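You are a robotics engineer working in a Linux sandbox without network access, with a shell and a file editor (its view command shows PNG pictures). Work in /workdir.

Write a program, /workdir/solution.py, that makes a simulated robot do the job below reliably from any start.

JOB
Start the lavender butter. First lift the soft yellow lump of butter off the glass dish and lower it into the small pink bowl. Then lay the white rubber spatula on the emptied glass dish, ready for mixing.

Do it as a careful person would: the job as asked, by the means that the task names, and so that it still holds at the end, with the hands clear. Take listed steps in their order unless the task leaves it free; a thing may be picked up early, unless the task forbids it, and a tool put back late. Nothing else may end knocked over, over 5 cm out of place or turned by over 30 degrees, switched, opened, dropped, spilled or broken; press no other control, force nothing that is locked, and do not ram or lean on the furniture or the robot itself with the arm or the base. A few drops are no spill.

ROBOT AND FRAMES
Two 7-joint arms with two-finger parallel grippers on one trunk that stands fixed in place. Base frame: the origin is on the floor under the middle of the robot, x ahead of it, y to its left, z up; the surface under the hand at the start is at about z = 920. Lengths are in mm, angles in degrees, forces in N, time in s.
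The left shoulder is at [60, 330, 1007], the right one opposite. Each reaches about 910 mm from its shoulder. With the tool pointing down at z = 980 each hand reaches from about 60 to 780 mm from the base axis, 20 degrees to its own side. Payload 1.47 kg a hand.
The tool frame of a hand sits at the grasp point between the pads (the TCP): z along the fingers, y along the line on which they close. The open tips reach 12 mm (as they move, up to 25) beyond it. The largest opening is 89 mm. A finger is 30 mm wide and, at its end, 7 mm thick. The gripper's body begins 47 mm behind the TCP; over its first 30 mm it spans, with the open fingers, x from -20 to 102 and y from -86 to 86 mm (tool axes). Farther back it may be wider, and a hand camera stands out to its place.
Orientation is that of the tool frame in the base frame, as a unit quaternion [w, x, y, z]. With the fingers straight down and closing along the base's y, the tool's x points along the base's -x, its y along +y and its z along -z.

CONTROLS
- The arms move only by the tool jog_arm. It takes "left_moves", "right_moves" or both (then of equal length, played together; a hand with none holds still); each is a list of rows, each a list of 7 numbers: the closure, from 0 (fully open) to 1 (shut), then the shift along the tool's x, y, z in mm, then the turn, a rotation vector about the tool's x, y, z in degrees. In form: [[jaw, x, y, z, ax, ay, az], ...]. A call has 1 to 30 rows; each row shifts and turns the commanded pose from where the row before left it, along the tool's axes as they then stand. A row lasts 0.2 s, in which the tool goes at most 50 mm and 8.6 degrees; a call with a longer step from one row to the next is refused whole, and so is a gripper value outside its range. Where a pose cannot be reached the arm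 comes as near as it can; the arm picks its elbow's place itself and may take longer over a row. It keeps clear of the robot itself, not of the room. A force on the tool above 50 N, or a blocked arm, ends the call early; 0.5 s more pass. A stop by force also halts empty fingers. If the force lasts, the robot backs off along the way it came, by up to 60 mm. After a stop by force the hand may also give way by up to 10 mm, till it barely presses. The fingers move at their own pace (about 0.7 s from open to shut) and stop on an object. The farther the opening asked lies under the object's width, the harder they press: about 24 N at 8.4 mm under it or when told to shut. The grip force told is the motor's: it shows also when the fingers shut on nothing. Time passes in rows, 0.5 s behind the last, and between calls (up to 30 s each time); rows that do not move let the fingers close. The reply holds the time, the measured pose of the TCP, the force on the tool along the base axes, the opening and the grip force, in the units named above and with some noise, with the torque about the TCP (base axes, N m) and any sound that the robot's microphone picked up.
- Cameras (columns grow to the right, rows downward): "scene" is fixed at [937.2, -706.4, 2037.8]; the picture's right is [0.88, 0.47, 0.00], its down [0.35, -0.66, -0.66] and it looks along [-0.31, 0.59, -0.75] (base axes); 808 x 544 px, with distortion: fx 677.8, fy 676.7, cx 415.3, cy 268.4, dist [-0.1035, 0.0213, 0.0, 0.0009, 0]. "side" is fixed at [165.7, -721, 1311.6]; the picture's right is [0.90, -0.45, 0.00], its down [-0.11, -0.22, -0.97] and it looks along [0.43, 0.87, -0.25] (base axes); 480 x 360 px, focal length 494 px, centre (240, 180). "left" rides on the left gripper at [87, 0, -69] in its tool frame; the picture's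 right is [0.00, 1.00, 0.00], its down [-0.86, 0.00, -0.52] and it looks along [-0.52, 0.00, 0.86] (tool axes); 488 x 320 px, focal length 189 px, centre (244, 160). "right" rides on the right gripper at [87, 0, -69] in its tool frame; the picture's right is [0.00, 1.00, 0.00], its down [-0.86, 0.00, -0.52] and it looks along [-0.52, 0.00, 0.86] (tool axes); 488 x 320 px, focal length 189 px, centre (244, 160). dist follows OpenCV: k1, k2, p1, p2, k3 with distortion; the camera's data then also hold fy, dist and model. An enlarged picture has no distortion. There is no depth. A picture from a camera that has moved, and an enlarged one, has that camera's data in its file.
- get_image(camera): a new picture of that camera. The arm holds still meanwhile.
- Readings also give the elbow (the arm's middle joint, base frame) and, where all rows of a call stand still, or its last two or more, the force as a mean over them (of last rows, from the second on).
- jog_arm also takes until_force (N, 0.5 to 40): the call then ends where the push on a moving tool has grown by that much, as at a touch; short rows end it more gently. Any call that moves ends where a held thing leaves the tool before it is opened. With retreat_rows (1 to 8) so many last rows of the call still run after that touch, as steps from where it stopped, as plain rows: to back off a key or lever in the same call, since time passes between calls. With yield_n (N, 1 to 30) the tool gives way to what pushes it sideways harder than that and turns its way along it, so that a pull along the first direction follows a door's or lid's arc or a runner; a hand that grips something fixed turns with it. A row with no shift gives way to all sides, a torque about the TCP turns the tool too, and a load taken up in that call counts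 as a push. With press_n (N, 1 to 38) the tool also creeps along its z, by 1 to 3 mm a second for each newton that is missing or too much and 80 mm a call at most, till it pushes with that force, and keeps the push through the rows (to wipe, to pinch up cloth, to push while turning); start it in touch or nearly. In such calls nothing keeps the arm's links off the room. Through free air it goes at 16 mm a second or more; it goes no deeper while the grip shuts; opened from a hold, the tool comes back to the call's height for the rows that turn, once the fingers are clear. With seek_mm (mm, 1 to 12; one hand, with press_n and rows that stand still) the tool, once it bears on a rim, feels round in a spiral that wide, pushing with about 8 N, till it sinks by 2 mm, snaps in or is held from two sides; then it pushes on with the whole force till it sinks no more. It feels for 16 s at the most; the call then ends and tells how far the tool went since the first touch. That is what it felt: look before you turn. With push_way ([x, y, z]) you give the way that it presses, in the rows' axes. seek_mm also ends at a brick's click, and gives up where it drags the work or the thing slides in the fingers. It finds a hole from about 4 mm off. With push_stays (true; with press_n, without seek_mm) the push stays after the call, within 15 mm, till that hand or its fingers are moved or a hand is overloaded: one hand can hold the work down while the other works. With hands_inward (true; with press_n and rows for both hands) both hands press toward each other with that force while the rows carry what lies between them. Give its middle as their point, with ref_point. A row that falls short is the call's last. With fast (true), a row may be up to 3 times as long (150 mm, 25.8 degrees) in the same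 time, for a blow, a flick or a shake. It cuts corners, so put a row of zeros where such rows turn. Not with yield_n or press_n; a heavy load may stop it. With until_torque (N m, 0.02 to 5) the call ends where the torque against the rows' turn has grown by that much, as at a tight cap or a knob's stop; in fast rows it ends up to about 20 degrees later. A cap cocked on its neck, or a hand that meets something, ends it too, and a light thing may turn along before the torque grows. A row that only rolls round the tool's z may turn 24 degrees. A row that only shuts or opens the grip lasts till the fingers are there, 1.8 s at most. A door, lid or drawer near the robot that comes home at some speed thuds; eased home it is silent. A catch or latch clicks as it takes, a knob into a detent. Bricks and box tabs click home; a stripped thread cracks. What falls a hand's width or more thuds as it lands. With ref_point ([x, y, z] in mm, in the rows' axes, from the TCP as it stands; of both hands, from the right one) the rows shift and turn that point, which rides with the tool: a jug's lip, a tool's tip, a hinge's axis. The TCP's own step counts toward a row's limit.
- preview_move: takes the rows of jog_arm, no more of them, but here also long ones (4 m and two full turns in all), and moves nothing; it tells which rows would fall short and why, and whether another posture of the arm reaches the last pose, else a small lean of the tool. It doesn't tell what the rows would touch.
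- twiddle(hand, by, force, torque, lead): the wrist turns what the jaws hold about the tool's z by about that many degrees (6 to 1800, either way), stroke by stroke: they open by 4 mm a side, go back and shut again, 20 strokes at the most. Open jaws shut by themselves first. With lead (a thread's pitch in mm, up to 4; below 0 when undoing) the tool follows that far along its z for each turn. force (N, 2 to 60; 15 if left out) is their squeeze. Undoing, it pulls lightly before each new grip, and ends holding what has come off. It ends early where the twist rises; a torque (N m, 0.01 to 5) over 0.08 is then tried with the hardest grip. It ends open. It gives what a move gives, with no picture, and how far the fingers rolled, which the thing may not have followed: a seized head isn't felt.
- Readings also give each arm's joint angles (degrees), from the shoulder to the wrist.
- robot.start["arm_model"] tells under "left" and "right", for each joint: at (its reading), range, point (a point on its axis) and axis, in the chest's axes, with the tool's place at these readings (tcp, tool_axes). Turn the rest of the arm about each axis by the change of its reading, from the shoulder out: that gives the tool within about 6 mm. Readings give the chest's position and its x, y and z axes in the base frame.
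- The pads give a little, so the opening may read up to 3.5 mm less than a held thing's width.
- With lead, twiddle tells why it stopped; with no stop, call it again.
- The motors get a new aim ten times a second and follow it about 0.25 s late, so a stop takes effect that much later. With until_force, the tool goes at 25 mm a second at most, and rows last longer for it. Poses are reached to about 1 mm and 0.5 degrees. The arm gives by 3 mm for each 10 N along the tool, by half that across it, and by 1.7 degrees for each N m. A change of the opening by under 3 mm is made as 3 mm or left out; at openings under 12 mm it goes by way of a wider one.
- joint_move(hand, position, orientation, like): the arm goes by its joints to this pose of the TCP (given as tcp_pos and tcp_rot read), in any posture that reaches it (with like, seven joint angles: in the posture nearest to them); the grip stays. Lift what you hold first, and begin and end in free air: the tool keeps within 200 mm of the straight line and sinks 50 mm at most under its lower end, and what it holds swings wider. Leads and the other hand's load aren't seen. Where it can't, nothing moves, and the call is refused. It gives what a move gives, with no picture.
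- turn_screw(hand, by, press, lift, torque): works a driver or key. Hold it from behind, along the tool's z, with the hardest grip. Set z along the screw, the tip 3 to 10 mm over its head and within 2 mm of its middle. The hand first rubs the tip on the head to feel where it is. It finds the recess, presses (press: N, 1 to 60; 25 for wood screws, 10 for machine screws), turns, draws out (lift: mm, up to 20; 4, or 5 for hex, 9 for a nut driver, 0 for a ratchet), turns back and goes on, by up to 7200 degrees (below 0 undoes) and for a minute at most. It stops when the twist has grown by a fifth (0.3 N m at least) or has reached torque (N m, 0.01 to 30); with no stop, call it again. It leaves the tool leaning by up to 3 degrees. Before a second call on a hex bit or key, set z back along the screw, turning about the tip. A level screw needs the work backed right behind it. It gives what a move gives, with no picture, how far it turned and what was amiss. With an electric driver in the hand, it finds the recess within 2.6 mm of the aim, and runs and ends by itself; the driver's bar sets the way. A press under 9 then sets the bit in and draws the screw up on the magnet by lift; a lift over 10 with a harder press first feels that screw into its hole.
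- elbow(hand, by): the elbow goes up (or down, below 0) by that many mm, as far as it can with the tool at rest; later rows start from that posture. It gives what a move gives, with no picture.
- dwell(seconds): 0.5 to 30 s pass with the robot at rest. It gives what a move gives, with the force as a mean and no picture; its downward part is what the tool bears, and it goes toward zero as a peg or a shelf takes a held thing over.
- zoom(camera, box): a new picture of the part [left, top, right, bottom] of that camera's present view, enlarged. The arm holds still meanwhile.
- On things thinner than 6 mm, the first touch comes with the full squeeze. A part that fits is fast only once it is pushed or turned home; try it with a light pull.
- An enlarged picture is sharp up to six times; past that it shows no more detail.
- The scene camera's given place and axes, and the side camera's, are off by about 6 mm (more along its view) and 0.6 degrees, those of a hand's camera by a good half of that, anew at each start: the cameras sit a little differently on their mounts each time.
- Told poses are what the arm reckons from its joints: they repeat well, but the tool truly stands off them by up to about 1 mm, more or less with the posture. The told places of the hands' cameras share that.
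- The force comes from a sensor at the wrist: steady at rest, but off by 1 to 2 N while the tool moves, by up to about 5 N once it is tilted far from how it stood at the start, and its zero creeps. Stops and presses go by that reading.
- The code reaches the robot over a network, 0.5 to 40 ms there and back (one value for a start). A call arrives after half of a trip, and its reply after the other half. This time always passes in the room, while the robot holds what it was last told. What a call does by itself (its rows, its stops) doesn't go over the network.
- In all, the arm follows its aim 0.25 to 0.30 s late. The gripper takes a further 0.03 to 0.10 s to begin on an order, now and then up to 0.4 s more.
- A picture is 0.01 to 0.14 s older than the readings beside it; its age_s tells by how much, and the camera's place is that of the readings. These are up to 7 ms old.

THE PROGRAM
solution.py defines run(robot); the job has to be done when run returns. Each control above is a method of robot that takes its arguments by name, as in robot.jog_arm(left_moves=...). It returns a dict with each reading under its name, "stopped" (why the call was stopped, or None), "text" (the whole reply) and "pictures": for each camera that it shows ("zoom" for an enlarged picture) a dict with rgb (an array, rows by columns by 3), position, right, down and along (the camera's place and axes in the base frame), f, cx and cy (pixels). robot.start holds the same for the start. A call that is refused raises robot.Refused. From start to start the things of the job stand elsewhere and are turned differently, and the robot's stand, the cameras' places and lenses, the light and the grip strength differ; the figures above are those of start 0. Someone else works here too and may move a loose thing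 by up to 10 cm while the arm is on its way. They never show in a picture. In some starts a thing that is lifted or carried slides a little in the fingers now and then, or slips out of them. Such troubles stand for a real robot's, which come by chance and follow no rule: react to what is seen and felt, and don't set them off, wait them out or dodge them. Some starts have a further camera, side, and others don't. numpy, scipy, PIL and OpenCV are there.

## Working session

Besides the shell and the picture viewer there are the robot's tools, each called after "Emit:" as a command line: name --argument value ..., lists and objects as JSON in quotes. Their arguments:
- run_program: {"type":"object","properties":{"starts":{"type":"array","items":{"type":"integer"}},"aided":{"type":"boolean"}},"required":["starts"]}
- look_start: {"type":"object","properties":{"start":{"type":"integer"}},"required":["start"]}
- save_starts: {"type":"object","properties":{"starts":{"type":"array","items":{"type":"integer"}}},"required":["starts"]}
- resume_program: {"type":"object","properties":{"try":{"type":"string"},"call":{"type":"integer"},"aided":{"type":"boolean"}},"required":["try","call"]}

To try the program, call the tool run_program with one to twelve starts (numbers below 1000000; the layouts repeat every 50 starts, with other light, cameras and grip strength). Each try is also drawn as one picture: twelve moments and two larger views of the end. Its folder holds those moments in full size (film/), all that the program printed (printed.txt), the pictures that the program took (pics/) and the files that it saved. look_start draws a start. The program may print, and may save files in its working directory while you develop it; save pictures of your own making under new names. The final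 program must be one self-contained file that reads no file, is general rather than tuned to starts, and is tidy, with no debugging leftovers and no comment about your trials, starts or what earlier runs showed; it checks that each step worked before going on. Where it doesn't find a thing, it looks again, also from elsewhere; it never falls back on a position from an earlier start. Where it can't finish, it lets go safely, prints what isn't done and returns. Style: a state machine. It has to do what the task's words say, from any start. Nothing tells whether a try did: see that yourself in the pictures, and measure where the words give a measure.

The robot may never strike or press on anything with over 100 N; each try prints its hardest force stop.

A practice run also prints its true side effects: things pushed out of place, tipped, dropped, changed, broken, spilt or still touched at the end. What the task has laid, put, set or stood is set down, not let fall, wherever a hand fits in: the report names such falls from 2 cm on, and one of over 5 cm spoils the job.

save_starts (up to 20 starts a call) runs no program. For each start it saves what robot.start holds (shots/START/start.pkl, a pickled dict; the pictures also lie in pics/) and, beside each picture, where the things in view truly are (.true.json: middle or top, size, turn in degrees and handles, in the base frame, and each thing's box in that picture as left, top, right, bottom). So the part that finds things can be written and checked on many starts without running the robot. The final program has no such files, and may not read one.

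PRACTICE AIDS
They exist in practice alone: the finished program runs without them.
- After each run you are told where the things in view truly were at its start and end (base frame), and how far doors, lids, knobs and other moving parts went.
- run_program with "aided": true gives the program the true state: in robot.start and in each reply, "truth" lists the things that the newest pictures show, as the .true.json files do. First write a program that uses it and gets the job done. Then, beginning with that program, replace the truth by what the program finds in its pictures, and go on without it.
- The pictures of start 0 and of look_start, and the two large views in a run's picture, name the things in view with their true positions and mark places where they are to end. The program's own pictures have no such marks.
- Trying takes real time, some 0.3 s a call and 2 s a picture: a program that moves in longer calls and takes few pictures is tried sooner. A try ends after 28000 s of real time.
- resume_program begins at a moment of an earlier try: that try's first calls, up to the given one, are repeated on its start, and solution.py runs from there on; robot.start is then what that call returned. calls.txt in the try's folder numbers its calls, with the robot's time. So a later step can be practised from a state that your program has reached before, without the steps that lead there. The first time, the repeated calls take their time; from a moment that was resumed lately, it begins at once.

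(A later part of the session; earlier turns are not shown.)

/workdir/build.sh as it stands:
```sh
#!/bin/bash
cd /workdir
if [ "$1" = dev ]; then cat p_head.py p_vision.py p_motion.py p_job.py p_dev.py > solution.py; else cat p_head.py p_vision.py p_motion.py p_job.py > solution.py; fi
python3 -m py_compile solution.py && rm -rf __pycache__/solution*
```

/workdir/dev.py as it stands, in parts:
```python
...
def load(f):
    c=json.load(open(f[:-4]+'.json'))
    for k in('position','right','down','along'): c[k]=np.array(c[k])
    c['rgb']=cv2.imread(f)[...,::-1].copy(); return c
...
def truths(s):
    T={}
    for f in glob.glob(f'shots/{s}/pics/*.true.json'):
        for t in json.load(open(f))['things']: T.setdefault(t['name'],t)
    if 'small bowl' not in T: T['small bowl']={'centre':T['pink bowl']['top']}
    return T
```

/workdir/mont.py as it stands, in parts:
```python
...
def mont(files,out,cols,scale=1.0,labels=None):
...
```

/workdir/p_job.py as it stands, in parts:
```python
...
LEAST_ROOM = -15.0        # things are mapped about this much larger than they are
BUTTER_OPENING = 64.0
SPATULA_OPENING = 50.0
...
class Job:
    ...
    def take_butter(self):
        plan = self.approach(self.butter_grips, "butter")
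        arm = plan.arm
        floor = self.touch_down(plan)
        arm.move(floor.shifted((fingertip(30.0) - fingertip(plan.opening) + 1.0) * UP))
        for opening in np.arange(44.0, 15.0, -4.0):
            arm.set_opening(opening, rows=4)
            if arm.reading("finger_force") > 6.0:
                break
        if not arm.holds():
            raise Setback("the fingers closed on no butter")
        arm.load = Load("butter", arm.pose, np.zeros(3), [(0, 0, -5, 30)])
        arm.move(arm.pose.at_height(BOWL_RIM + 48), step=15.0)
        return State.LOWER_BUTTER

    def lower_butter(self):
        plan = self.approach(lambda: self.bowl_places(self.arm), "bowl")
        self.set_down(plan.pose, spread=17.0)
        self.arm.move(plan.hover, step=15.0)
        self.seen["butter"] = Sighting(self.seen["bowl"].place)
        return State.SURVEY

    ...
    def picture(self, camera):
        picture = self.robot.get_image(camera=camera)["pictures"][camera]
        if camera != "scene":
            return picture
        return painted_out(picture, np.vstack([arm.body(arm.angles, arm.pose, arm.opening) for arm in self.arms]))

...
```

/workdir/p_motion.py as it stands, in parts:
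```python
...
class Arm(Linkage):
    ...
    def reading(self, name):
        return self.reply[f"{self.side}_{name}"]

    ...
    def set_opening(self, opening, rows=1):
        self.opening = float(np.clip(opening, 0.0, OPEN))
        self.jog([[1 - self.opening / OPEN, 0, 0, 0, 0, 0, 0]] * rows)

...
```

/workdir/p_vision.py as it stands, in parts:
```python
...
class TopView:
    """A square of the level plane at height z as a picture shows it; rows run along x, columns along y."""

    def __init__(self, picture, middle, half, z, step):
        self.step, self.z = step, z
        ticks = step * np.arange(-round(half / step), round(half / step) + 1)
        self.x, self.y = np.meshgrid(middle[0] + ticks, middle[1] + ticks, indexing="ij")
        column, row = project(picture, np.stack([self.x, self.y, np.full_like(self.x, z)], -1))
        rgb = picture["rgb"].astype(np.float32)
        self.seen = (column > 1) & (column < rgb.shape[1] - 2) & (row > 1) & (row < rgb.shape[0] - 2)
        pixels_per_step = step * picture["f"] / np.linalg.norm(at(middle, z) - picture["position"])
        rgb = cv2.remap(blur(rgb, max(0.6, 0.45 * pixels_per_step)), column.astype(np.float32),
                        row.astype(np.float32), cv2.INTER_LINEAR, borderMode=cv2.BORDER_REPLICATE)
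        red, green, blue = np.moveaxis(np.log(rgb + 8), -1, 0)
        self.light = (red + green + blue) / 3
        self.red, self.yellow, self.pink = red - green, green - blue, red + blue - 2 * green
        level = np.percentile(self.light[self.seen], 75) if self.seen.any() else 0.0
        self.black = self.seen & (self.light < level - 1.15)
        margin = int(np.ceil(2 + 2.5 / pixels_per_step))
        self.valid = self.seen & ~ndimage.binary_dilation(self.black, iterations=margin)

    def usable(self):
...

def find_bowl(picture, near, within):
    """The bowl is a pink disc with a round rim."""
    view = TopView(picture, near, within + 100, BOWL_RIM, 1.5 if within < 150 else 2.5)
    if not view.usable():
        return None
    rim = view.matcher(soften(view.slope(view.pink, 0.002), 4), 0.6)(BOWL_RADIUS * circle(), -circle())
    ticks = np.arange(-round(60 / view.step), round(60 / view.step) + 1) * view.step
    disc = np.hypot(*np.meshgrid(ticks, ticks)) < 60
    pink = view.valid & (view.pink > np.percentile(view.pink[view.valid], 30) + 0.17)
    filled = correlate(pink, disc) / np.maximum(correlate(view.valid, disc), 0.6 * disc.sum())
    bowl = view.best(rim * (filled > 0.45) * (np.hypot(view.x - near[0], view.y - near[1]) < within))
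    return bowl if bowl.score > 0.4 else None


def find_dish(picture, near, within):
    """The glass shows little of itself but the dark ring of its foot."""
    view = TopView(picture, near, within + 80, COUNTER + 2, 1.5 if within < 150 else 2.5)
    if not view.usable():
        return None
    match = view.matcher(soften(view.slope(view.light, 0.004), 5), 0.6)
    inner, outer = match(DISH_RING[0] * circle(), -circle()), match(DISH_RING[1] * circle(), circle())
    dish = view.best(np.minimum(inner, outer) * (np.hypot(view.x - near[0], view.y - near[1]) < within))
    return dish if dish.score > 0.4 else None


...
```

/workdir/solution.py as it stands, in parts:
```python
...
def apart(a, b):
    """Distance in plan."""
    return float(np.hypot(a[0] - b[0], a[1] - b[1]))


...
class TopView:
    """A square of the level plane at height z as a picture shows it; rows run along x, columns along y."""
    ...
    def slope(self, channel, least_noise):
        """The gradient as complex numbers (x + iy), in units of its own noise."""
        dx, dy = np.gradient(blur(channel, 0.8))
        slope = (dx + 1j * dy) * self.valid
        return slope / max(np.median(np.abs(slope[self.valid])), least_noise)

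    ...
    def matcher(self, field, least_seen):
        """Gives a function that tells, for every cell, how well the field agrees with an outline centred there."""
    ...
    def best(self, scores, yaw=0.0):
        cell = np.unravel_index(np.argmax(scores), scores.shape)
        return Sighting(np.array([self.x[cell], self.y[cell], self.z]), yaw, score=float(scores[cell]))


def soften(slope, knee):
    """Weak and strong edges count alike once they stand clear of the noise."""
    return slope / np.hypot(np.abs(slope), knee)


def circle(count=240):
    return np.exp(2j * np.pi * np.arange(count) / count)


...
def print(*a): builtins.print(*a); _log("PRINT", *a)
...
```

```bash
cd /workdir && for r in runs/010_*; do echo "== $r"; grep -E "felt|PRINT|None$|find dish" $r/log.txt | grep -v TRUE | cut -c1-130; done; sed -n 1,60p runs/010_start8/log.txt | cut -c1-175
```

```text
== runs/010_start10
   find dish cam [872.0, 763.0, 2006.0] 400.0 ([492.5, -65.0, 922.0], 0.0, 0, 0.92)
   felt None -1.7 pitch 0
   felt butter -1.5 pitch 0
   find dish cam [872.0, 763.0, 2006.0] 140.0 ([494.0, -65.0, 922.0], 0.0, 0, 0.94)
   felt None 0.3 pitch 25
   find dish cam [562.0, -109.0, 1107.0] 140.0 ([488.0, -72.5, 922.0], 0.0, 0, 0.95)
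   find dish cam [557.0, -114.0, 1107.0] 140.0 ([488.0, -72.5, 922.0], 0.0, 0, 0.92)
   felt spatula -0.1 pitch 25
   find dish cam [872.0, 763.0, 2006.0] 140.0 ([492.5, -65.0, 922.0], 0.0, 0, 0.81)
== runs/010_start2
   find dish cam [1038.0, -231.0, 1758.0] 400.0 ([475.0, -72.5, 922.0], 0.0, 0, 0.98)
   felt None -1.9 pitch 0
   felt butter -2.7 pitch 0
   find dish cam [1038.0, -231.0, 1758.0] 140.0 ([475.0, -71.0, 922.0], 0.0, 0, 0.97)
   felt None -0.3 pitch 25
   find dish cam [548.0, -42.0, 1106.0] 140.0 ([485.5, -72.5, 922.0], 0.0, 0, 0.8)
   find dish cam [560.0, -43.0, 1108.0] 140.0 ([487.0, -72.5, 922.0], 0.0, 0, 0.79)
   felt spatula -0.9 pitch 25
   find dish cam [1038.0, -231.0, 1758.0] 140.0 ([475.0, -71.0, 922.0], 0.0, 0, 0.87)
== runs/010_start3
   find dish cam [762.0, 714.0, 1630.0] 400.0 ([527.5, -15.0, 922.0], 0.0, 0, 0.81)
   felt None -1.7 pitch 0
   felt butter -0.3 pitch 0
   find dish cam [762.0, 714.0, 1630.0] 140.0 ([527.5, -15.0, 922.0], 0.0, 0, 0.86)
   felt None 0.0 pitch 30
   find dish cam [592.0, 22.0, 1112.0] 140.0 None
   find dish cam [326.0, -565.0, 1316.0] 140.0 ([532.0, -33.0, 922.0], 0.0, 0, 0.67)
   find dish cam [597.0, 2.0, 1112.0] 140.0 None
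   find dish cam [326.0, -565.0, 1316.0] 140.0 ([532.0, -33.0, 922.0], 0.0, 0, 0.64)
   felt spatula 1.6 pitch 30
   find dish cam [762.0, 714.0, 1630.0] 140.0 ([527.5, -16.5, 922.0], 0.0, 0, 0.64)
== runs/010_start4
   find dish cam [702.0, 474.0, 1840.0] 400.0 ([485.0, -87.5, 922.0], 0.0, 0, 0.96)
   felt None -2.3 pitch 0
   felt butter -2.9 pitch 0
   find dish cam [702.0, 474.0, 1840.0] 140.0 ([485.0, -86.0, 922.0], 0.0, 0, 0.93)
   felt None -0.1 pitch 35
   find dish cam [485.0, -5.0, 1114.0] 140.0 ([483.5, -75.5, 922.0], 0.0, 0, 0.83)
   find dish cam [483.0, 5.0, 1115.0] 140.0 ([482.0, -74.0, 922.0], 0.0, 0, 0.73)
   felt spatula 2.6 pitch 35
   find dish cam [702.0, 474.0, 1840.0] 140.0 ([483.5, -87.5, 922.0], 0.0, 0, 0.72)
== runs/010_start5
   find dish cam [1001.0, -44.0, 1762.0] 400.0 ([482.5, -5.0, 922.0], 0.0, 0, 0.95)
   felt None -1.9 pitch 0
   felt butter -2.4 pitch 0
   find dish cam [1001.0, -44.0, 1762.0] 140.0 ([484.0, -5.0, 922.0], 0.0, 0, 0.96)
   felt None 0.2 pitch 0
   find dish cam [496.0, -105.0, 1073.0] 140.0 ([467.5, -9.5, 922.0], 0.0, 0, 0.74)
   find dish cam [479.0, -110.0, 1074.0] 140.0 ([466.0, -8.0, 922.0], 0.0, 0, 0.78)
   felt spatula 0.9 pitch 0
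   find dish cam [1001.0, -44.0, 1762.0] 140.0 ([482.5, -6.5, 922.0], 0.0, 0, 0.86)
== runs/010_start6
   find dish cam [1138.0, -253.0, 1615.0] 400.0 ([490.0, -80.0, 922.0], 0.0, 0, 0.93)
   felt None -1.6 pitch 0
   felt butter -2.5 pitch 0
   find dish cam [1138.0, -253.0, 1615.0] 140.0 ([491.5, -80.0, 922.0], 0.0, 0, 0.94)
   felt None -0.3 pitch 10
   find dish cam [578.0, -10.0, 1090.0] 140.0 ([479.5, -77.0, 922.0], 0.0, 0, 0.76)
   find dish cam [578.0, -24.0, 1090.0] 140.0 ([481.0, -75.5, 922.0], 0.0, 0, 0.75)
   felt spatula -1.0 pitch 10
   find dish cam [1138.0, -253.0, 1615.0] 140.0 ([491.5, -81.5, 922.0], 0.0, 0, 0.75)
== runs/010_start8
   find dish cam [1206.0, -232.0, 1516.0] 400.0 ([492.5, -92.5, 922.0], 0.0, 0, 0.69)
   felt None -1.7 pitch 0
   felt butter -1.0 pitch 0
   find dish cam [1206.0, -232.0, 1516.0] 140.0 ([494.0, -94.0, 922.0], 0.0, 0, 0.84)
   felt None 0.3 pitch 50
   felt None 0.3 pitch 25
   find dish cam [572.0, -78.0, 1108.0] 140.0 ([510.5, -98.5, 922.0], 0.0, 0, 0.73)
   find dish cam [585.0, -69.0, 1108.0] 140.0 ([512.0, -100.0, 922.0], 0.0, 0, 0.92)
   felt spatula -0.5 pitch 25
   find dish cam [1206.0, -232.0, 1516.0] 140.0 ([494.0, -94.0, 922.0], 0.0, 0, 0.7)
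== runs/010_start9
   find dish cam [838.0, 441.0, 1843.0] 400.0 ([487.5, -22.5, 922.0], 0.0, 0, 0.97)
   felt None -1.9 pitch 0
   felt butter -1.0 pitch 0
   find dish cam [838.0, 441.0, 1843.0] 140.0 ([489.0, -22.5, 922.0], 0.0, 0, 0.98)
   felt None 0.1 pitch 40
   find dish cam [556.0, -59.0, 1116.0] 140.0 ([484.5, -27.0, 922.0], 0.0, 0, 0.96)
   find dish cam [551.0, -63.0, 1118.0] 140.0 ([483.0, -27.0, 922.0], 0.0, 0, 0.97)
   felt spatula 1.2 pitch 40
   find dish cam [838.0, 441.0, 1843.0] 140.0 ([489.0, -22.5, 922.0], 0.0, 0, 0.8)
   TRUE butter lump [515.0, -99.0, 938.0] None None 968.0
   TRUE rubber spatula [804.0, 46.0, 928.0] 97.0 1 [922.0, 934.0]
   TRUE glass dish [514.0, -97.0, 935.0] 90.0 0 [920.0, 951.0]
   TRUE small bowl [520.0, 154.0, 957.0] -167.0 0 [920.0, 994.0]
   TRUE teaspoon [375.0, 17.0, 928.0] -83.0 1 [919.0, 936.0]
   TRUE jar cap [575.0, -259.0, 1032.0] 117.0 0 [1018.0, 1045.0]
1 t5.2 joi l n1 f ask89 [370.3, 469.9, 1279.8] [115.0, -19.8, -0.0] w 88.8 0.1 F [0.1, 0.1, -0.1] q [-21, -12, -15, 78, 18, 116, 88] elb 1304 
2 t10.3 joi r n1 f ask89 [370.3, -470.3, 1279.6] [-115.3, -20.1, 0.1] w 88.8 0.0 F [-0.3, 0.1, 0.0] q [-22, -12, -14, 78, 19, 116, 87] elb 1304 
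   TRUE dish towel [499.0, -354.0, 938.0] None None 960.0
3 get_image {'camera': 'scene'}
4 get_image {'camera': 'left'}
5 get_image {'camera': 'right'}
   find dish cam [1206.0, -232.0, 1516.0] 400.0 ([492.5, -92.5, 922.0], 0.0, 0, 0.69)
   find bowl cam [1206.0, -232.0, 1516.0] 400.0 ([492.5, 165.0, 994.0], 0.0, 0, 0.82)
   find butter cam [1206.0, -232.0, 1516.0] 140.0 ([496.7, -93.1, 940.0], 165.0, 59, 3698.0)
   find spatula cam [1206.0, -232.0, 1516.0] 400.0 ([786.2, 55.0, 929.0], 98.0, 0, 0.96)
   plan left [497.0, -93.0, 946.0] -15 0 open 64.0 along 0.0  cost 1.9 0.0 room 20 20 top 1280 stretch 564 cpu 0.1
6 t22.6 jog l n30 f ask89 [496.7, -94.4, 1029.0] [-15.2, 0.1, -0.2] w 88.8 0.2 F [-0.2, 0.0, -0.2] q [24, 30, 30, 69, -15, 84, 37] elb 1237 
7 get_image {'camera': 'left'}
   find butter cam [580.0, -117.0, 1099.0] 140.0 ([513.4, -101.4, 940.0], 105.0, 47, 2123.0)
   plan left [513.0, -101.0, 946.0] -75 0 open 64.0 along 0.0  cost 0.4 0.0 room 20 20 top 1029 stretch 581 cpu 0.1
8 t25.5 jog l n11 f ask89 [513.9, -100.5, 1025.8] [-74.9, -0.1, 0.1] w 88.8 0.1 F [-0.1, 0.3, -0.1] q [20, 38, 41, 62, -24, 88, -20] elb 1214 
9 get_image {'camera': 'left'}
   find butter cam [536.0, -185.0, 1095.0] 140.0 ([511.8, -101.0, 940.0], 102.0, 45, 2088.0)
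   plan left [512.0, -101.0, 946.0] -78 0 open 64.0 along 0.0  cost 0.0 0.0 room 20 20 top 1026 stretch 579 cpu 0.0
10 t26.3 jog l n1 f ask64 [512.0, -101.8, 1025.6] [-77.8, -0.1, 0.1] w 63.9 0.0 F [-0.4, 0.2, -0.1] q [20, 38, 41, 62, -24, 88, -22] elb 1214 
11 t29.7 jog l n14 f6.0 ask64 [511.9, -100.2, 958.1] [-78.2, 0.2, -0.3] w 63.9 0.1 F [0.1, 0.2, -0.2] q [16, 37, 41, 75, -24, 76, -22] elb 1216 
12 t31.6 jog l n17 f3.0 ask64 [511.6, -100.4, 944.3] [-78.2, 0.1, -0.2] w 63.9 0.0 F [-0.1, 0.1, 0.6] q [16, 38, 40, 76, -24, 74, -21] elb 1214 stopped in row 7 (left hand): t
   felt None -1.7 pitch 0
13 t32.4 jog l n1 f ask64 [511.3, -100.0, 950.0] [-78.2, 0.3, -0.2] w 63.9 0.0 F [0.0, 0.2, -0.1] q [16, 37, 40, 76, -24, 75, -22] elb 1216 
14 t34.1 jog l n4 f ask44 [511.4, -99.8, 950.2] [-78.2, 0.3, -0.2] w 44.4 1.4 F [0.4, 0.4, 0.2] q [16, 37, 40, 76, -24, 75, -22] elb 1216 
   TRUE butter lump [512.0, -100.0, 938.0] None None 968.0
15 t35.7 jog l n4 f ask40 [511.4, -99.8, 950.4] [-78.2, 0.3, -0.2] w 41.7 3.9 F [-0.1, 0.2, 0.5] q [16, 37, 40, 76, -24, 75, -22] elb 1216 
16 t37.3 jog l n4 f ask36 [511.3, -99.8, 950.9] [-78.2, 0.3, -0.2] w 37.5 5.8 F [0.0, 0.4, 1.1] q [16, 37, 40, 76, -24, 75, -22] elb 1216 
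17 t38.8 jog l n4 f ask32 [511.4, -99.8, 951.1] [-78.2, 0.3, -0.2] w 34.8 8.1 F [-0.1, 0.4, 2.5] q [16, 37, 40, 76, -24, 75, -22] elb 1216 
18 t40.9 jog l n7 f ask32 [512.0, -100.7, 1040.8] [-78.2, 0.3, -0.4] w 34.5 7.5 F [0.0, 0.3, -0.5] q [21, 38, 40, 59, -23, 90, -24] elb 1214 
   TRUE butter lump [512.0, -100.0, 1029.0] None None 1060.0
   plan left [492.0, 165.0, 956.0] -60 0 open 55.0 along 0.0  cost 0.7 0.0 room 20 20 top 1042 stretch 434 cpu 0.0
19 t44.5 jog l n15 f ask32 [491.2, 165.0, 1043.1] [-60.0, -0.0, 0.3] w 34.5 7.2 F [-0.2, 0.3, -0.6] q [-12, -4, 32, 108, 2, 75, -41] elb 1302 
   TRUE butter lump [491.0, 166.0, 1032.0] None None 1063.0
20 get_image {'camera': 'left'}
   find bowl cam [534.0, 90.0, 1113.0] 140.0 ([515.0, 154.5, 994.0], 0.0, 0, 0.78)
   plan left [515.0, 154.0, 956.0] -60 0 open 55.0 along 0.0  cost 0.1 0.0 room 20 20 top 1043 stretch 456 cpu 0.0
21 t45.8 jog l n3 f ask32 [515.1, 154.2, 1041.7] [-60.0, -0.1, 0.2] w 34.5 7.1 F [0.1, 0.3, -0.6] q [-11, 2, 33, 103, -1, 76, -38] elb 1298 
   TRUE butter lump [515.0, 155.0, 1030.0] None None 1061.0
22 get_image {'camera': 'left'}
   find bowl cam [558.0, 78.0, 1111.0] 140.0 ([516.5, 153.0, 994.0], 0.0, 0, 0.8)
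   plan left [516.0, 153.0, 956.0] -60 0 open 55.0 along 0.0  cost 0.0 0.0 room 20 20 top 1042 stretch 458 cpu 0.0
23 t46.6 jog l n1 f ask32 [517.1, 153.8, 1041.5] [-60.0, 0.2, -0.1] w 34.5 7.3 F [0.1, 0.1, -0.5] q [-11, 2, 33, 102, -1, 76, -38] elb 1298 
24 t50.2 jog l n15 f5.0 ask32 [514.9, 152.6, 967.7] [-60.0, 0.2, -0.3] w 34.5 7.0 F [0.0, 0.1, -0.5] q [-10, 4, 32, 112, -2, 64, -37] elb 1296 
   TRUE butter lump [515.0, 153.0, 956.0] None None 987.0
25 t52.0 jog l n16 f2.0 ask32 [515.5, 152.2, 954.7] [-60.0, 0.2, -0.3] w 34.5 7.0 F [0.4, -0.2, 0.1] q [-10, 5, 32, 114, -3, 62, -37] elb 1295 stopped in row 7 (left hand): th
   TRUE butter lump [515.0, 153.0, 944.0] None None 974.0
   felt butter -1.0 pitch 0
26 t53.2 jog l n2 f ask52 [515.6, 152.5, 954.8] [-60.0, 0.2, -0.1] w 51.3 0.1 F [0.6, 1.1, 0.4] q [-10, 5, 32, 114, -3, 62, -37] elb 1295 
   TRUE butter lump [509.0, 149.0, 944.0] None None 974.0
   TRUE small bowl [516.0, 153.0, 957.0] -165.0 0 [920.0, 995.0]
27 t55.0 jog l n6 f ask52 [516.1, 153.3, 1041.4] [-60.0, -0.2, 0.1] w 51.3 0.0 F [-0.1, 0.4, -0.3] q [-10, 2, 32, 102, -2, 76, -38] elb 1298 
   TRUE butter lump [496.0, 144.0, 947.0] None None 975.0
28 t56.9 jog l n7 f ask52 [516.9, 153.0, 1240.3] [-59.8, -0.2, 0.1] w 51.3 0.1 F [0.5, -0.2, -0.6] q [1, 20, 33, 47, -12, 116, -33] elb 1268 
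```

```bash
cd /workdir && grep -n -B1 "find dish" runs/010_start3/log.txt | cut -c1-100; ls runs/010_start3/pics | grep png; cat dev.py mont.py
```

```text
13-6 get_image {'camera': 'right'}
14:   find dish cam [762.0, 714.0, 1630.0] 400.0 ([527.5, -15.0, 922.0], 0.0, 0, 0.81)
--
68-35 get_image {'camera': 'right'}
69:   find dish cam [762.0, 714.0, 1630.0] 140.0 ([527.5, -15.0, 922.0], 0.0, 0, 0.86)
--
95-48 get_image {'camera': 'left'}
96:   find dish cam [592.0, 22.0, 1112.0] 140.0 None
--
98-50 zoom {'camera': 'right', 'box': [188, 106, 328, 245]}
99:   find dish cam [326.0, -565.0, 1316.0] 140.0 ([532.0, -33.0, 922.0], 0.0, 0, 0.67)
--
103-52 get_image {'camera': 'left'}
104:   find dish cam [597.0, 2.0, 1112.0] 140.0 None
--
106-54 zoom {'camera': 'right', 'box': [184, 102, 326, 244]}
107:   find dish cam [326.0, -565.0, 1316.0] 140.0 ([532.0, -33.0, 922.0], 0.0, 0, 0.64)
--
123-65 get_image {'camera': 'right'}
124:   find dish cam [762.0, 714.0, 1630.0] 140.0 ([527.5, -16.5, 922.0], 0.0, 0, 0.64)
000_left.png
000_right.png
000_scene.png
000_side.png
006_scene.png
007_left.png
008_right.png
011_left.png
013_left.png
026_left.png
028_left.png
030_left.png
041_scene.png
042_left.png
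043_right.png
047_left.png
050_left.png
060_left.png
061_right.png
062_zoom.png
064_left.png
065_right.png
066_zoom.png
078_scene.png
079_left.png
080_right.png
import json,cv2,numpy as np,pickle,glob,os
from mont import mont
def load(f):
    c=json.load(open(f[:-4]+'.json'))
    for k in('position','right','down','along'): c[k]=np.array(c[k])
    c['rgb']=cv2.imread(f)[...,::-1].copy(); return c
def project(c,P):
    P=P-c['position']; z=P@c['along']; x=P@c['right']/z; y=P@c['down']/z
    if c.get('dist') is not None:
        k1,k2,p1,p2,k3=c['dist']; r2=x*x+y*y; d=1+k1*r2+k2*r2**2+k3*r2**3
        x,y=x*d+2*p1*x*y+p2*(r2+2*x*x),y*d+p1*(r2+2*y*y)+2*p2*x*y
    return c['cx']+c['f']*x,c['cy']+c.get('fy',c['f'])*y
def patch(c,p,yaw,hx,hy,st=0.25,grid=10):
    a=np.radians(yaw); u=np.array([np.cos(a),np.sin(a),0]); v=np.array([np.sin(a),-np.cos(a),0])
    S,T=np.meshgrid(np.arange(-hx,hx,st),np.arange(-hy,hy,st))
    x,y=project(c,np.array(p,float)+S[...,None]*u+T[...,None]*v)
    im=cv2.remap(c['rgb'],x.astype('f4'),y.astype('f4'),cv2.INTER_LINEAR)[...,::-1].copy()
    if grid:
        for s in range(-(hx//grid)*grid,hx,grid):
            for t in range(-(hy//grid)*grid,hy,grid): cv2.circle(im,(int((s+hx)/st),int((t+hy)/st)),2 if s%50==0 and t%50==0 else 1,(255,0,0),-1)
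    return im
def truths(s):
    T={}
    for f in glob.glob(f'shots/{s}/pics/*.true.json'):
        for t in json.load(open(f))['things']: T.setdefault(t['name'],t)
    if 'small bowl' not in T: T['small bowl']={'centre':T['pink bowl']['top']}
    return T
import sys,cv2,numpy as np
def mont(files,out,cols,scale=1.0,labels=None):
    ims=[cv2.imread(f) if isinstance(f,str) else f for f in files]
    h=max(i.shape[0] for i in ims); w=max(i.shape[1] for i in ims)
    rows=(len(ims)+cols-1)//cols
    M=np.zeros((rows*h,cols*w,3),np.uint8)
    for k,i in enumerate(ims):
        i=i.copy()
        cv2.putText(i,str(labels[k] if labels else k),(5,22),0,0.7,(0,255,0),2)
        M[k//cols*h:k//cols*h+i.shape[0],k%cols*w:k%cols*w+i.shape[1]]=i
    if scale!=1: M=cv2.resize(M,None,fx=scale,fy=scale,interpolation=cv2.INTER_AREA if scale<1 else cv2.INTER_CUBIC)
    cv2.imwrite(out,M)
if __name__=='__main__':
    mont(sys.argv[4:],sys.argv[1],int(sys.argv[2]),float(sys.argv[3]))
```

```bash
cd /workdir && python3 mont.py v/a.png 2 1.4 runs/010_start3/pics/060_left.png runs/010_start3/pics/064_left.png runs/010_start3/pics/013_left.png runs/010_start3/pics/030_left.png
```

```text
(no output)
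```

View /workdir/v/a.png

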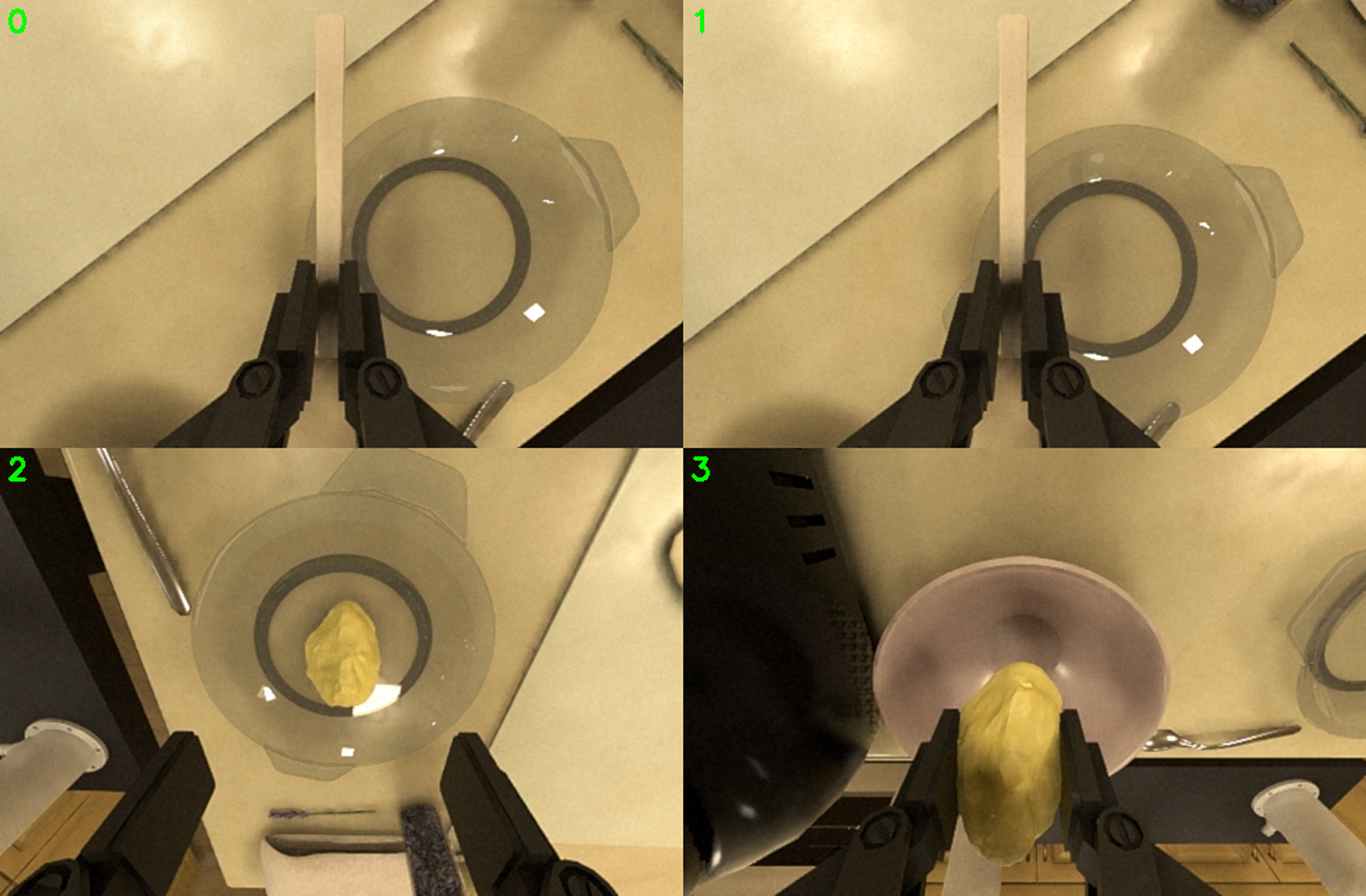

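```bash
cd /workdir && export OMP_NUM_THREADS=1 OPENBLAS_NUM_THREADS=1 && cat ev1.py && python3 - <<'E'
s=open('p_vision.py').read()
s=s.replace('''        self.black = self.seen & (self.light < level - 1.15)
        margin = int(np.ceil(2 + 2.5 / pixels_per_step))
        self.valid = self.seen & ~ndimage.binary_dilation(self.black, iterations=margin)
''','''        dark = (self.light < level - 1.15).astype(np.uint8)
        broad = cv2.morphologyEx(dark, cv2.MORPH_OPEN, np.ones((2 * round(6 / step) + 1,) * 2, np.uint8))
        margin = int(np.ceil(2 + 2.5 / pixels_per_step))
        self.valid = self.seen & ~ndimage.binary_dilation(self.seen & (broad > 0), iterations=margin)
''')
s=s.replace('''    """A square of the level plane at height z as a picture shows it; rows run along x, columns along y."""
''','''    """A square of the level plane at height z as a picture shows it; rows run along x, columns along y.

    Broad black parts, such as the fingers, are left out of what is valid.
    """
''')
open('p_vision.py','w').write(s)
E
grep -n "\.black" p_*.py; ./build.sh; python3 - <<'E'
import solution as S, numpy as np
from dev import load
for f in ['060_left','064_left','061_right','062_zoom']:
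    print(f,S.find_dish(load(f'runs/010_start3/pics/{f}.png'),np.array([527,-15,922.]),140))
E
```

```text
import sys,time,re
from dev import truths,pickle,os
src=open('p_head.py').read()+open('p_vision.py').read()
src=re.sub(r'score > 0\.\d+ else None','score > 0.0 else None',src)
exec(src)
from multiprocessing import Pool
cv2.setNumThreads(1)
F={'butter lump':find_butter,'small bowl':find_bowl,'glass dish':find_dish,'rubber spatula':find_spatula}
names=[n for n in F if any(a in n for a in sys.argv[1:])]
def one(s):
    d=pickle.load(open(f'shots/{s}/start.pkl','rb')); T=truths(s); out=[]
    for n in names:
        for cn,c in d['pictures'].items():
            r=F[n](c,WORK_MIDDLE,WORK_HALF); t=T[n]
            out.append((n,cn,s,apart(r.place,t['centre']) if r else -1,r.score if r else 0,wrap(r.yaw-t.get('yaw',0)) if r else 0))
    return out
t0=time.time()
R=sum(Pool(2).map(one,sorted(int(x) for x in os.listdir('shots'))),[])
for n in names:
    for cn in('scene','side','left','right'):
        r=[x for x in R if x[0]==n and x[1]==cn]
        ok=lambda x: 0<=x[3]<45 and (n!='rubber spatula' or abs(x[5])<10)
        g=[x for x in r if ok(x)]; b=[x for x in r if not ok(x)]
        print(n,cn,'good',len(g),'err med/max %.1f %.1f'%(np.median([x[3] for x in g]),max(x[3] for x in g)),'scores',np.round(sorted(x[4] for x in g)[:5],2),'med %.2f'%np.median([x[4] for x in g]),'bad',[(x[2],round(x[3]),round(x[4],2)) for x in sorted(b,key=lambda x:-x[4])[:6]])
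print(time.time()-t0)
060_left None
064_left None
061_right Sighting(place=array([533., -36., 922.]), yaw=0.0, width=0.0, score=0.7346575856208801)
062_zoom Sighting(place=array([533., -33., 922.]), yaw=0.0, width=0.0, score=0.6672871708869934)
```

```bash
cd /workdir && export OMP_NUM_THREADS=1 OPENBLAS_NUM_THREADS=1 && python3 - <<'E'
import solution as S, numpy as np, cv2
from dev import load
from mont import mont
ims=[]
for f in ['060_left','064_left']:
    p=load(f'runs/010_start3/pics/{f}.png'); near=np.array([535,-24,922.])
    v=S.TopView(p,near,120,922,1.0)
    L=np.clip((v.light-3)/3*255,0,255).astype('u1'); im=cv2.cvtColor(L,cv2.COLOR_GRAY2BGR); im[~v.valid,2]=200
    for r in (50,59): cv2.circle(im,(120,120),r,(0,255,0),1)
    ims.append(im)
    view = S.TopView(p, near, 220, 922, 1.5)
    match = view.matcher(S.soften(view.slope(view.light, 0.004), 5), 0.6)
    for r in range(46,54): print(r, view.best(match(r*S.circle(),-S.circle())))
    for r in range(55,63): print(r, view.best(match(r*S.circle(),S.circle())))
mont(ims,'v/a.png',2,3)
E
```

```text
46 Sighting(place=array([541. , -28.5, 922. ]), yaw=0.0, width=0.0, score=0.44398370385169983)
47 Sighting(place=array([539.5, -28.5, 922. ]), yaw=0.0, width=0.0, score=0.4662823975086212)
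48 Sighting(place=array([530.5, -15. , 922. ]), yaw=0.0, width=0.0, score=0.499377965927124)
49 Sighting(place=array([533.5, -27. , 922. ]), yaw=0.0, width=0.0, score=0.5439490675926208)
50 Sighting(place=array([530.5, -24. , 922. ]), yaw=0.0, width=0.0, score=0.6392204165458679)
51 Sighting(place=array([532. , -22.5, 922. ]), yaw=0.0, width=0.0, score=0.8100507259368896)
52 Sighting(place=array([533.5, -22.5, 922. ]), yaw=0.0, width=0.0, score=0.919481635093689)
53 Sighting(place=array([533.5, -22.5, 922. ]), yaw=0.0, width=0.0, score=0.9644941091537476)
55 Sighting(place=array([532.,  84., 922.]), yaw=0.0, width=0.0, score=0.3457024097442627)
56 Sighting(place=array([532.,  84., 922.]), yaw=0.0, width=0.0, score=0.34399181604385376)
57 Sighting(place=array([458.5,  55.5, 922. ]), yaw=0.0, width=0.0, score=0.340608686208725)
58 Sighting(place=array([457. ,  55.5, 922. ]), yaw=0.0, width=0.0, score=0.35076025128364563)
59 Sighting(place=array([455.5,  55.5, 922. ]), yaw=0.0, width=0.0, score=0.33726614713668823)
60 Sighting(place=array([523.,  75., 922.]), yaw=0.0, width=0.0, score=0.3327001929283142)
61 Sighting(place=array([535., -24., 922.]), yaw=0.0, width=0.0, score=0.5040345191955566)
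62 Sighting(place=array([533.5, -22.5, 922. ]), yaw=0.0, width=0.0, score=0.6694185733795166)
46 Sighting(place=array([541. , -25.5, 922. ]), yaw=0.0, width=0.0, score=0.4977472424507141)
47 Sighting(place=array([539.5, -25.5, 922. ]), yaw=0.0, width=0.0, score=0.5417031049728394)
48 Sighting(place=array([538., -27., 922.]), yaw=0.0, width=0.0, score=0.5745300650596619)
49 Sighting(place=array([530.5, -24. , 922. ]), yaw=0.0, width=0.0, score=0.657411515712738)
50 Sighting(place=array([530.5, -22.5, 922. ]), yaw=0.0, width=0.0, score=0.7416386008262634)
51 Sighting(place=array([532. , -22.5, 922. ]), yaw=0.0, width=0.0, score=0.8432523012161255)
52 Sighting(place=array([532. , -22.5, 922. ]), yaw=0.0, width=0.0, score=0.9199296832084656)
53 Sighting(place=array([532. , -22.5, 922. ]), yaw=0.0, width=0.0, score=0.9462046027183533)
55 Sighting(place=array([536.5,  58.5, 922. ]), yaw=0.0, width=0.0, score=0.34009474515914917)
56 Sighting(place=array([535. ,  58.5, 922. ]), yaw=0.0, width=0.0, score=0.3381955027580261)
57 Sighting(place=array([533.5,  58.5, 922. ]), yaw=0.0, width=0.0, score=0.31144681572914124)
58 Sighting(place=array([533.5,  60. , 922. ]), yaw=0.0, width=0.0, score=0.30224186182022095)
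59 Sighting(place=array([532.,  60., 922.]), yaw=0.0, width=0.0, score=0.3059925436973572)
60 Sighting(place=array([533.5, -24. , 922. ]), yaw=0.0, width=0.0, score=0.486019104719162)
61 Sighting(place=array([532., -24., 922.]), yaw=0.0, width=0.0, score=0.6754429936408997)
62 Sighting(place=array([532. , -22.5, 922. ]), yaw=0.0, width=0.0, score=0.8400198817253113)
```

View /workdir/v/a.png

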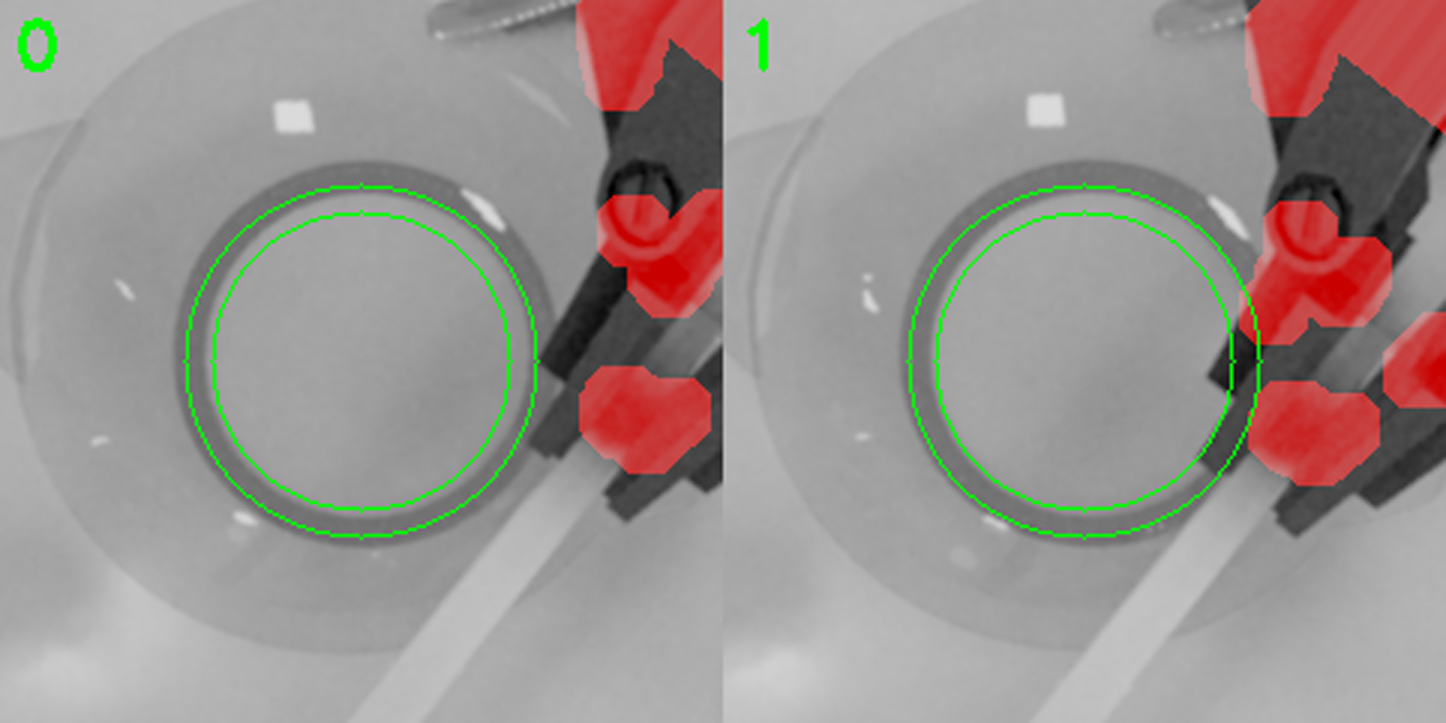

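```bash
cd /workdir && export OMP_NUM_THREADS=1 OPENBLAS_NUM_THREADS=1 && python3 - <<'E'
import os,json,glob
from dev import *
import collections
for n in ['glass dish','rubber spatula','small bowl','butter lump']:
    c=collections.Counter(str(truths(s)[n].get('size')) for s in sorted(int(x) for x in os.listdir('shots')))
    print(n,c)
print(truths(3)['glass dish'])
for r in sorted(glob.glob('runs/010_*')):
    j=json.load(open(r+'/pics/000_left.json')); print(r,{k:j[k] for k in j if k not in('position','right','down','along')})
E
python3 - <<'E'
import solution as S, numpy as np, glob,re
from dev import *
for r in sorted(glob.glob('runs/010_*')):
    s=int(r.split('start')[1]); T=truths(s)['glass dish']['centre']
    for f in sorted(glob.glob(r+'/pics/*_left.png')+glob.glob(r+'/pics/*_right.png')):
        p=load(f)
        if p['position'][2]>1150 or S.apart(p['position'],T)>130: continue
        view = S.TopView(p, T, 100, 922, 1.0)
        match = view.matcher(S.soften(view.slope(view.light, 0.004), 5), 0.6)
        a=max(((view.best(match(x*S.circle(),-S.circle())).score,x) for x in np.arange(46,58,.5)))
        b=max(((view.best(match(x*S.circle(),S.circle())).score,x) for x in np.arange(55,70,.5)))
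        print(f[5:],np.round(a,2),np.round(b,2))
E
```

```text
glass dish Counter({'[208.0, 170.0, 31.0]': 50})
rubber spatula Counter({'[220.0, 42.0, 9.0]': 50})
small bowl Counter({'[145.0, 141.0, 74.0]': 48, 'None': 2})
butter lump Counter({'None': 50})
{'name': 'glass dish', 'centre': [535.0, -24.0, 935.0], 'size': [208.0, 170.0, 31.0], 'yaw': 76.0, 'tilt': 0, 'foot_top_z': [920.0, 951.0], 'box': [191, 215, 281, 257]}
runs/010_start10 {'f': 189.1, 'cx': 244.0, 'cy': 160.0, 'age_s': 0.114}
runs/010_start2 {'f': 189.1, 'cx': 244.0, 'cy': 160.0, 'age_s': 0.021}
runs/010_start3 {'f': 189.1, 'cx': 244.0, 'cy': 160.0, 'age_s': 0.032}
runs/010_start4 {'f': 189.1, 'cx': 244.0, 'cy': 160.0, 'age_s': 0.071}
runs/010_start5 {'f': 189.1, 'cx': 244.0, 'cy': 160.0, 'age_s': 0.099}
runs/010_start6 {'f': 189.1, 'cx': 244.0, 'cy': 160.0, 'age_s': 0.095}
runs/010_start8 {'f': 189.1, 'cx': 244.0, 'cy': 160.0, 'age_s': 0.027}
runs/010_start9 {'f': 189.1, 'cx': 244.0, 'cy': 160.0, 'age_s': 0.047}
010_start10/pics/010_left.png [ 0.81 49.  ] [ 0.76 58.  ]
010_start10/pics/012_left.png [ 0.8 49. ] [ 0.69 59.  ]
010_start10/pics/056_right.png [ 0.8 48.5] [ 0.76 58.5 ]
010_start10/pics/058_right.png [ 0.93 48.5 ] [ 0.76 58.  ]
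010_start2/pics/010_left.png [ 0.73 48.  ] [ 0.69 58.  ]
010_start2/pics/012_left.png [ 0.73 48.5 ] [ 0.69 58.  ]
010_start2/pics/057_left.png [ 0.88 48.5 ] [ 0.75 57.  ]
010_start2/pics/059_left.png [ 0.88 48.  ] [ 0.71 57.5 ]
010_start3/pics/011_left.png [ 0.78 54.  ] [ 0.7 64. ]
010_start3/pics/013_left.png [ 0.78 53.5 ] [ 0.74 64.  ]
010_start3/pics/060_left.png [ 0.95 54.  ] [ 0.7 64.5]
010_start3/pics/064_left.png [ 0.79 53.5 ] [ 0.79 63.5 ]
010_start4/pics/010_left.png [ 0.82 50.  ] [ 0.76 60.  ]
010_start4/pics/012_left.png [ 0.77 50.  ] [ 0.7 60.5]
010_start4/pics/060_right.png [ 0.86 49.5 ] [ 0.79 59.  ]
010_start4/pics/062_right.png [ 0.71 50.  ] [ 0.62 60.  ]
010_start5/pics/010_left.png [ 0.8 48. ] [ 0.72 57.5 ]
010_start5/pics/012_left.png [ 0.77 48.5 ] [ 0.73 58.  ]
010_start5/pics/056_right.png [ 0.82 49.  ] [ 0.68 59.5 ]
010_start5/pics/058_right.png [ 0.9 50. ] [ 0.94 60.5 ]
010_start6/pics/011_left.png [ 0.95 50.5 ] [ 0.95 61.  ]
010_start6/pics/013_left.png [ 0.96 50.5 ] [ 0.96 60.5 ]
010_start6/pics/015_left.png [ 0.88 51.  ] [ 0.93 61.  ]
010_start6/pics/060_left.png [ 0.84 50.  ] [ 0.69 60.5 ]
010_start6/pics/062_left.png [ 0.81 50.5 ] [ 0.73 61.  ]
010_start8/pics/010_left.png [ 0.92 49.  ] [ 0.93 59.  ]
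010_start8/pics/012_left.png [ 0.88 49.  ] [ 0.92 59.  ]
010_start8/pics/071_left.png [ 0.7 49. ] [ 0.65 58.5 ]
010_start8/pics/073_left.png [ 0.89 49.  ] [ 0.75 58.5 ]
010_start9/pics/011_left.png [ 0.85 50.  ] [ 0.76 60.5 ]
010_start9/pics/013_left.png [ 0.81 50.  ] [ 0.73 60.5 ]
010_start9/pics/057_right.png [ 0.72 47.5 ] [ 0.62 57.5 ]
010_start9/pics/059_right.png [ 0.77 48.5 ] [ 0.65 58.5 ]
```

```bash
cd /workdir && export OMP_NUM_THREADS=1 OPENBLAS_NUM_THREADS=1 && grep -E "find (spatula|bowl|butter)" runs/010_start3/log.txt | cut -c1-120; python3 - <<'E'
import solution as S, numpy as np, glob,re,time
from dev import *
T=truths(3)
for f,n,F in [('047_left','rubber spatula',S.find_spatula),('050_left','rubber spatula',S.find_spatula),('030_left','small bowl',S.find_bowl),('064_left','glass dish',S.find_dish),('013_left','butter lump',S.find_butter)]:
    p=load(f'runs/010_start3/pics/{f}.png'); t=np.array(T[n]['centre']); print(n,t)
    for by in(-7,0,7,14,21):
        t0=time.time(); r=F({**p,'position':p['position']+by*p['along']},t,140); print('  ',by,r and (r.place.round(1),round(r.score,2)),round(time.time()-t0,2))
E
```

```text
   find bowl cam [762.0, 714.0, 1630.0] 400.0 ([510.0, 247.5, 994.0], 0.0, 0, 0.97)
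   find butter cam [762.0, 714.0, 1630.0] 140.0 ([531.0, -11.8, 940.0], 81.0, 45, 2927.0)
   find spatula cam [762.0, 714.0, 1630.0] 400.0 ([786.2, 7.5, 929.0], 142.0, 0, 0.93)
   find butter cam [543.0, 72.0, 1097.0] 140.0 ([528.9, -24.7, 940.0], 93.0, 49, 3055.0)
   find butter cam [524.0, 62.0, 1096.0] 140.0 ([528.1, -24.3, 940.0], 96.0, 48, 2906.0)
   find bowl cam [593.0, 269.0, 1112.0] 140.0 ([516.0, 240.0, 994.0], 0.0, 0, 0.44)
   find bowl cam [599.0, 262.0, 1113.0] 140.0 ([520.5, 249.0, 994.0], 0.0, 0, 0.46)
   find bowl cam [607.0, 248.0, 1111.0] 140.0 ([520.5, 246.0, 994.0], 0.0, 0, 0.47)
   find bowl cam [762.0, 714.0, 1630.0] 140.0 ([510.0, 250.5, 994.0], 0.0, 0, 0.96)
   find butter cam [762.0, 714.0, 1630.0] 140.0 ([511.6, 255.7, 940.0], 3.0, 48, 2088.0)
   find spatula cam [762.0, 714.0, 1630.0] 140.0 ([786.2, 7.5, 929.0], 142.0, 0, 0.92)
   find spatula cam [792.0, 2.0, 1118.0] 140.0 ([796.2, 10.0, 929.0], 143.0, 0, 0.82)
   find spatula cam [790.0, 14.0, 1120.0] 140.0 ([795.0, 8.8, 929.0], 142.0, 0, 0.85)
   find bowl cam [762.0, 714.0, 1630.0] 140.0 ([510.0, 250.5, 994.0], 0.0, 0, 0.96)
   find butter cam [762.0, 714.0, 1630.0] 140.0 ([511.6, 255.4, 940.0], 3.0, 48, 2094.0)
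   find spatula cam [762.0, 714.0, 1630.0] 140.0 ([534.5, -28.0, 956.0], 141.0, 0, 0.91)
rubber spatula [798.   1. 928.]
   -7 (array([800.5,   6. , 929. ]), 0.78) 1.55
   0 (array([795.5,   8.5, 929. ]), 0.81) 1.6
   7 (array([796.8,   7.2, 929. ]), 0.93) 1.66
   14 (array([799.2,   6. , 929. ]), 0.97) 1.73
   21 (array([799.2,   4.8, 929. ]), 0.97) 1.78
rubber spatula [798.   1. 928.]
   -7 (array([798.,   6., 929.]), 0.79) 1.78
   0 (array([794.2,   9.8, 929. ]), 0.85) 1.87
   7 (array([796.8,   7.2, 929. ]), 0.93) 1.7
   14 (array([799.2,   6. , 929. ]), 0.97) 1.7
   21 (array([800.5,   4.8, 929. ]), 0.9) 1.73
small bowl [514. 244. 957.]
   -7 None 0.03
   0 None 0.03
   7 (array([517., 247., 994.]), 0.42) 0.03
   14 (array([514., 250., 994.]), 0.57) 0.03
   21 (array([511., 250., 994.]), 0.55) 0.03
glass dish [535. -24. 935.]
   -7 None 0.03
   0 None 0.03
   7 (array([535. , -22.5, 922. ]), 0.71) 0.03
   14 (array([536.5, -21. , 922. ]), 0.94) 0.03
   21 (array([539.5, -16.5, 922. ]), 0.75) 0.03
butter lump [536. -26. 938.]
   -7 (array([528.2, -24. , 940. ]), 3135.0) 0.03
   0 (array([528.2, -24.4, 940. ]), 2909.0) 0.03
   7 (array([528.2, -24.7, 940. ]), 2692.0) 0.03
   14 (array([528.5, -25. , 940. ]), 2487.0) 0.03
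   21 (array([528.5, -25.4, 940. ]), 2287.0) 0.03
```

```bash
cd /workdir && export OMP_NUM_THREADS=1 OPENBLAS_NUM_THREADS=1 && python3 - <<'E'
s=open('p_vision.py').read()
s=s.replace('''def find_bowl(picture, near, within):''','''def at_best_range(finder):
    """A camera sits a little nearer or farther than it is told to, which changes the size of what is close by."""
    def find(picture, near, within):
        shifts = (0, -7, 7, 14, 21) if np.linalg.norm(picture["position"] - near) < 350 else (0,)
        sightings = [finder({**picture, "position": picture["position"] + shift * picture["along"]}, near, within)
                     for shift in shifts]
        return max(filter(None, sightings), key=lambda sighting: sighting.score, default=None)
    return find


@at_best_range
def find_bowl(picture, near, within):''')
s=s.replace('def find_dish(picture','@at_best_range\ndef find_dish(picture')
open('p_vision.py','w').write(s)
s=open('p_job.py').read()
s=s.replace('BUTTER_OPENING = 64.0','BUTTER_OPENING = 72.0')
s=s.replace('''        for opening in np.arange(44.0, 15.0, -4.0):
            arm.set_opening(opening, rows=4)
            if arm.reading("finger_force") > 6.0:
                break
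''','''        for opening in np.arange(48.0, 15.0, -3.5):
            arm.set_opening(opening, rows=3)
            if arm.reading("finger_force") > 4.3:
                break
''')
s=s.replace('spread=17.0','spread=14.0')
open('p_job.py','w').write(s)
E
./build.sh dev; timeout 550 python3 ev1.py bowl dish butter
```

```text
butter lump scene good 50 err med/max 11.7 27.2 scores [2116. 2252. 2268. 2292. 2304.] med 2800.00 bad []
butter lump side good 21 err med/max 7.5 17.2 scores [2336. 2936. 3004. 3080. 3128.] med 3764.00 bad [(0, 383, 1772.0), (51, 211, 1752.0), (69, 302, 1684.0), (2, 396, 1540.0), (26, 407, 1172.0), (16, 361, 1140.0)]
butter lump left good 50 err med/max 9.5 26.5 scores [1108. 2248. 2336. 2372. 2400.] med 2682.00 bad []
butter lump right good 50 err med/max 7.7 15.8 scores [2236. 2244. 2276. 2288. 2296.] med 2412.00 bad []
small bowl scene good 50 err med/max 11.6 32.0 scores [0.71 0.79 0.8  0.81 0.81] med 0.93 bad []
small bowl side good 50 err med/max 8.4 32.3 scores [0.24 0.39 0.42 0.43 0.43] med 0.61 bad []
small bowl left good 50 err med/max 4.7 15.0 scores [0.74 0.75 0.77 0.77 0.78] med 0.92 bad []
small bowl right good 50 err med/max 6.2 20.0 scores [0.45 0.5  0.52 0.54 0.55] med 0.87 bad []
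glass dish scene good 50 err med/max 12.5 22.0 scores [0.44 0.64 0.69 0.74 0.76] med 0.91 bad []
glass dish side good 50 err med/max 7.6 22.6 scores [0.37 0.42 0.43 0.46 0.49] med 0.64 bad []
glass dish left good 50 err med/max 4.3 14.0 scores [0.7  0.75 0.78 0.79 0.8 ] med 0.88 bad []
glass dish right good 50 err med/max 4.3 11.3 scores [0.62 0.73 0.86 0.86 0.86] med 0.91 bad []
16.069732189178467
```

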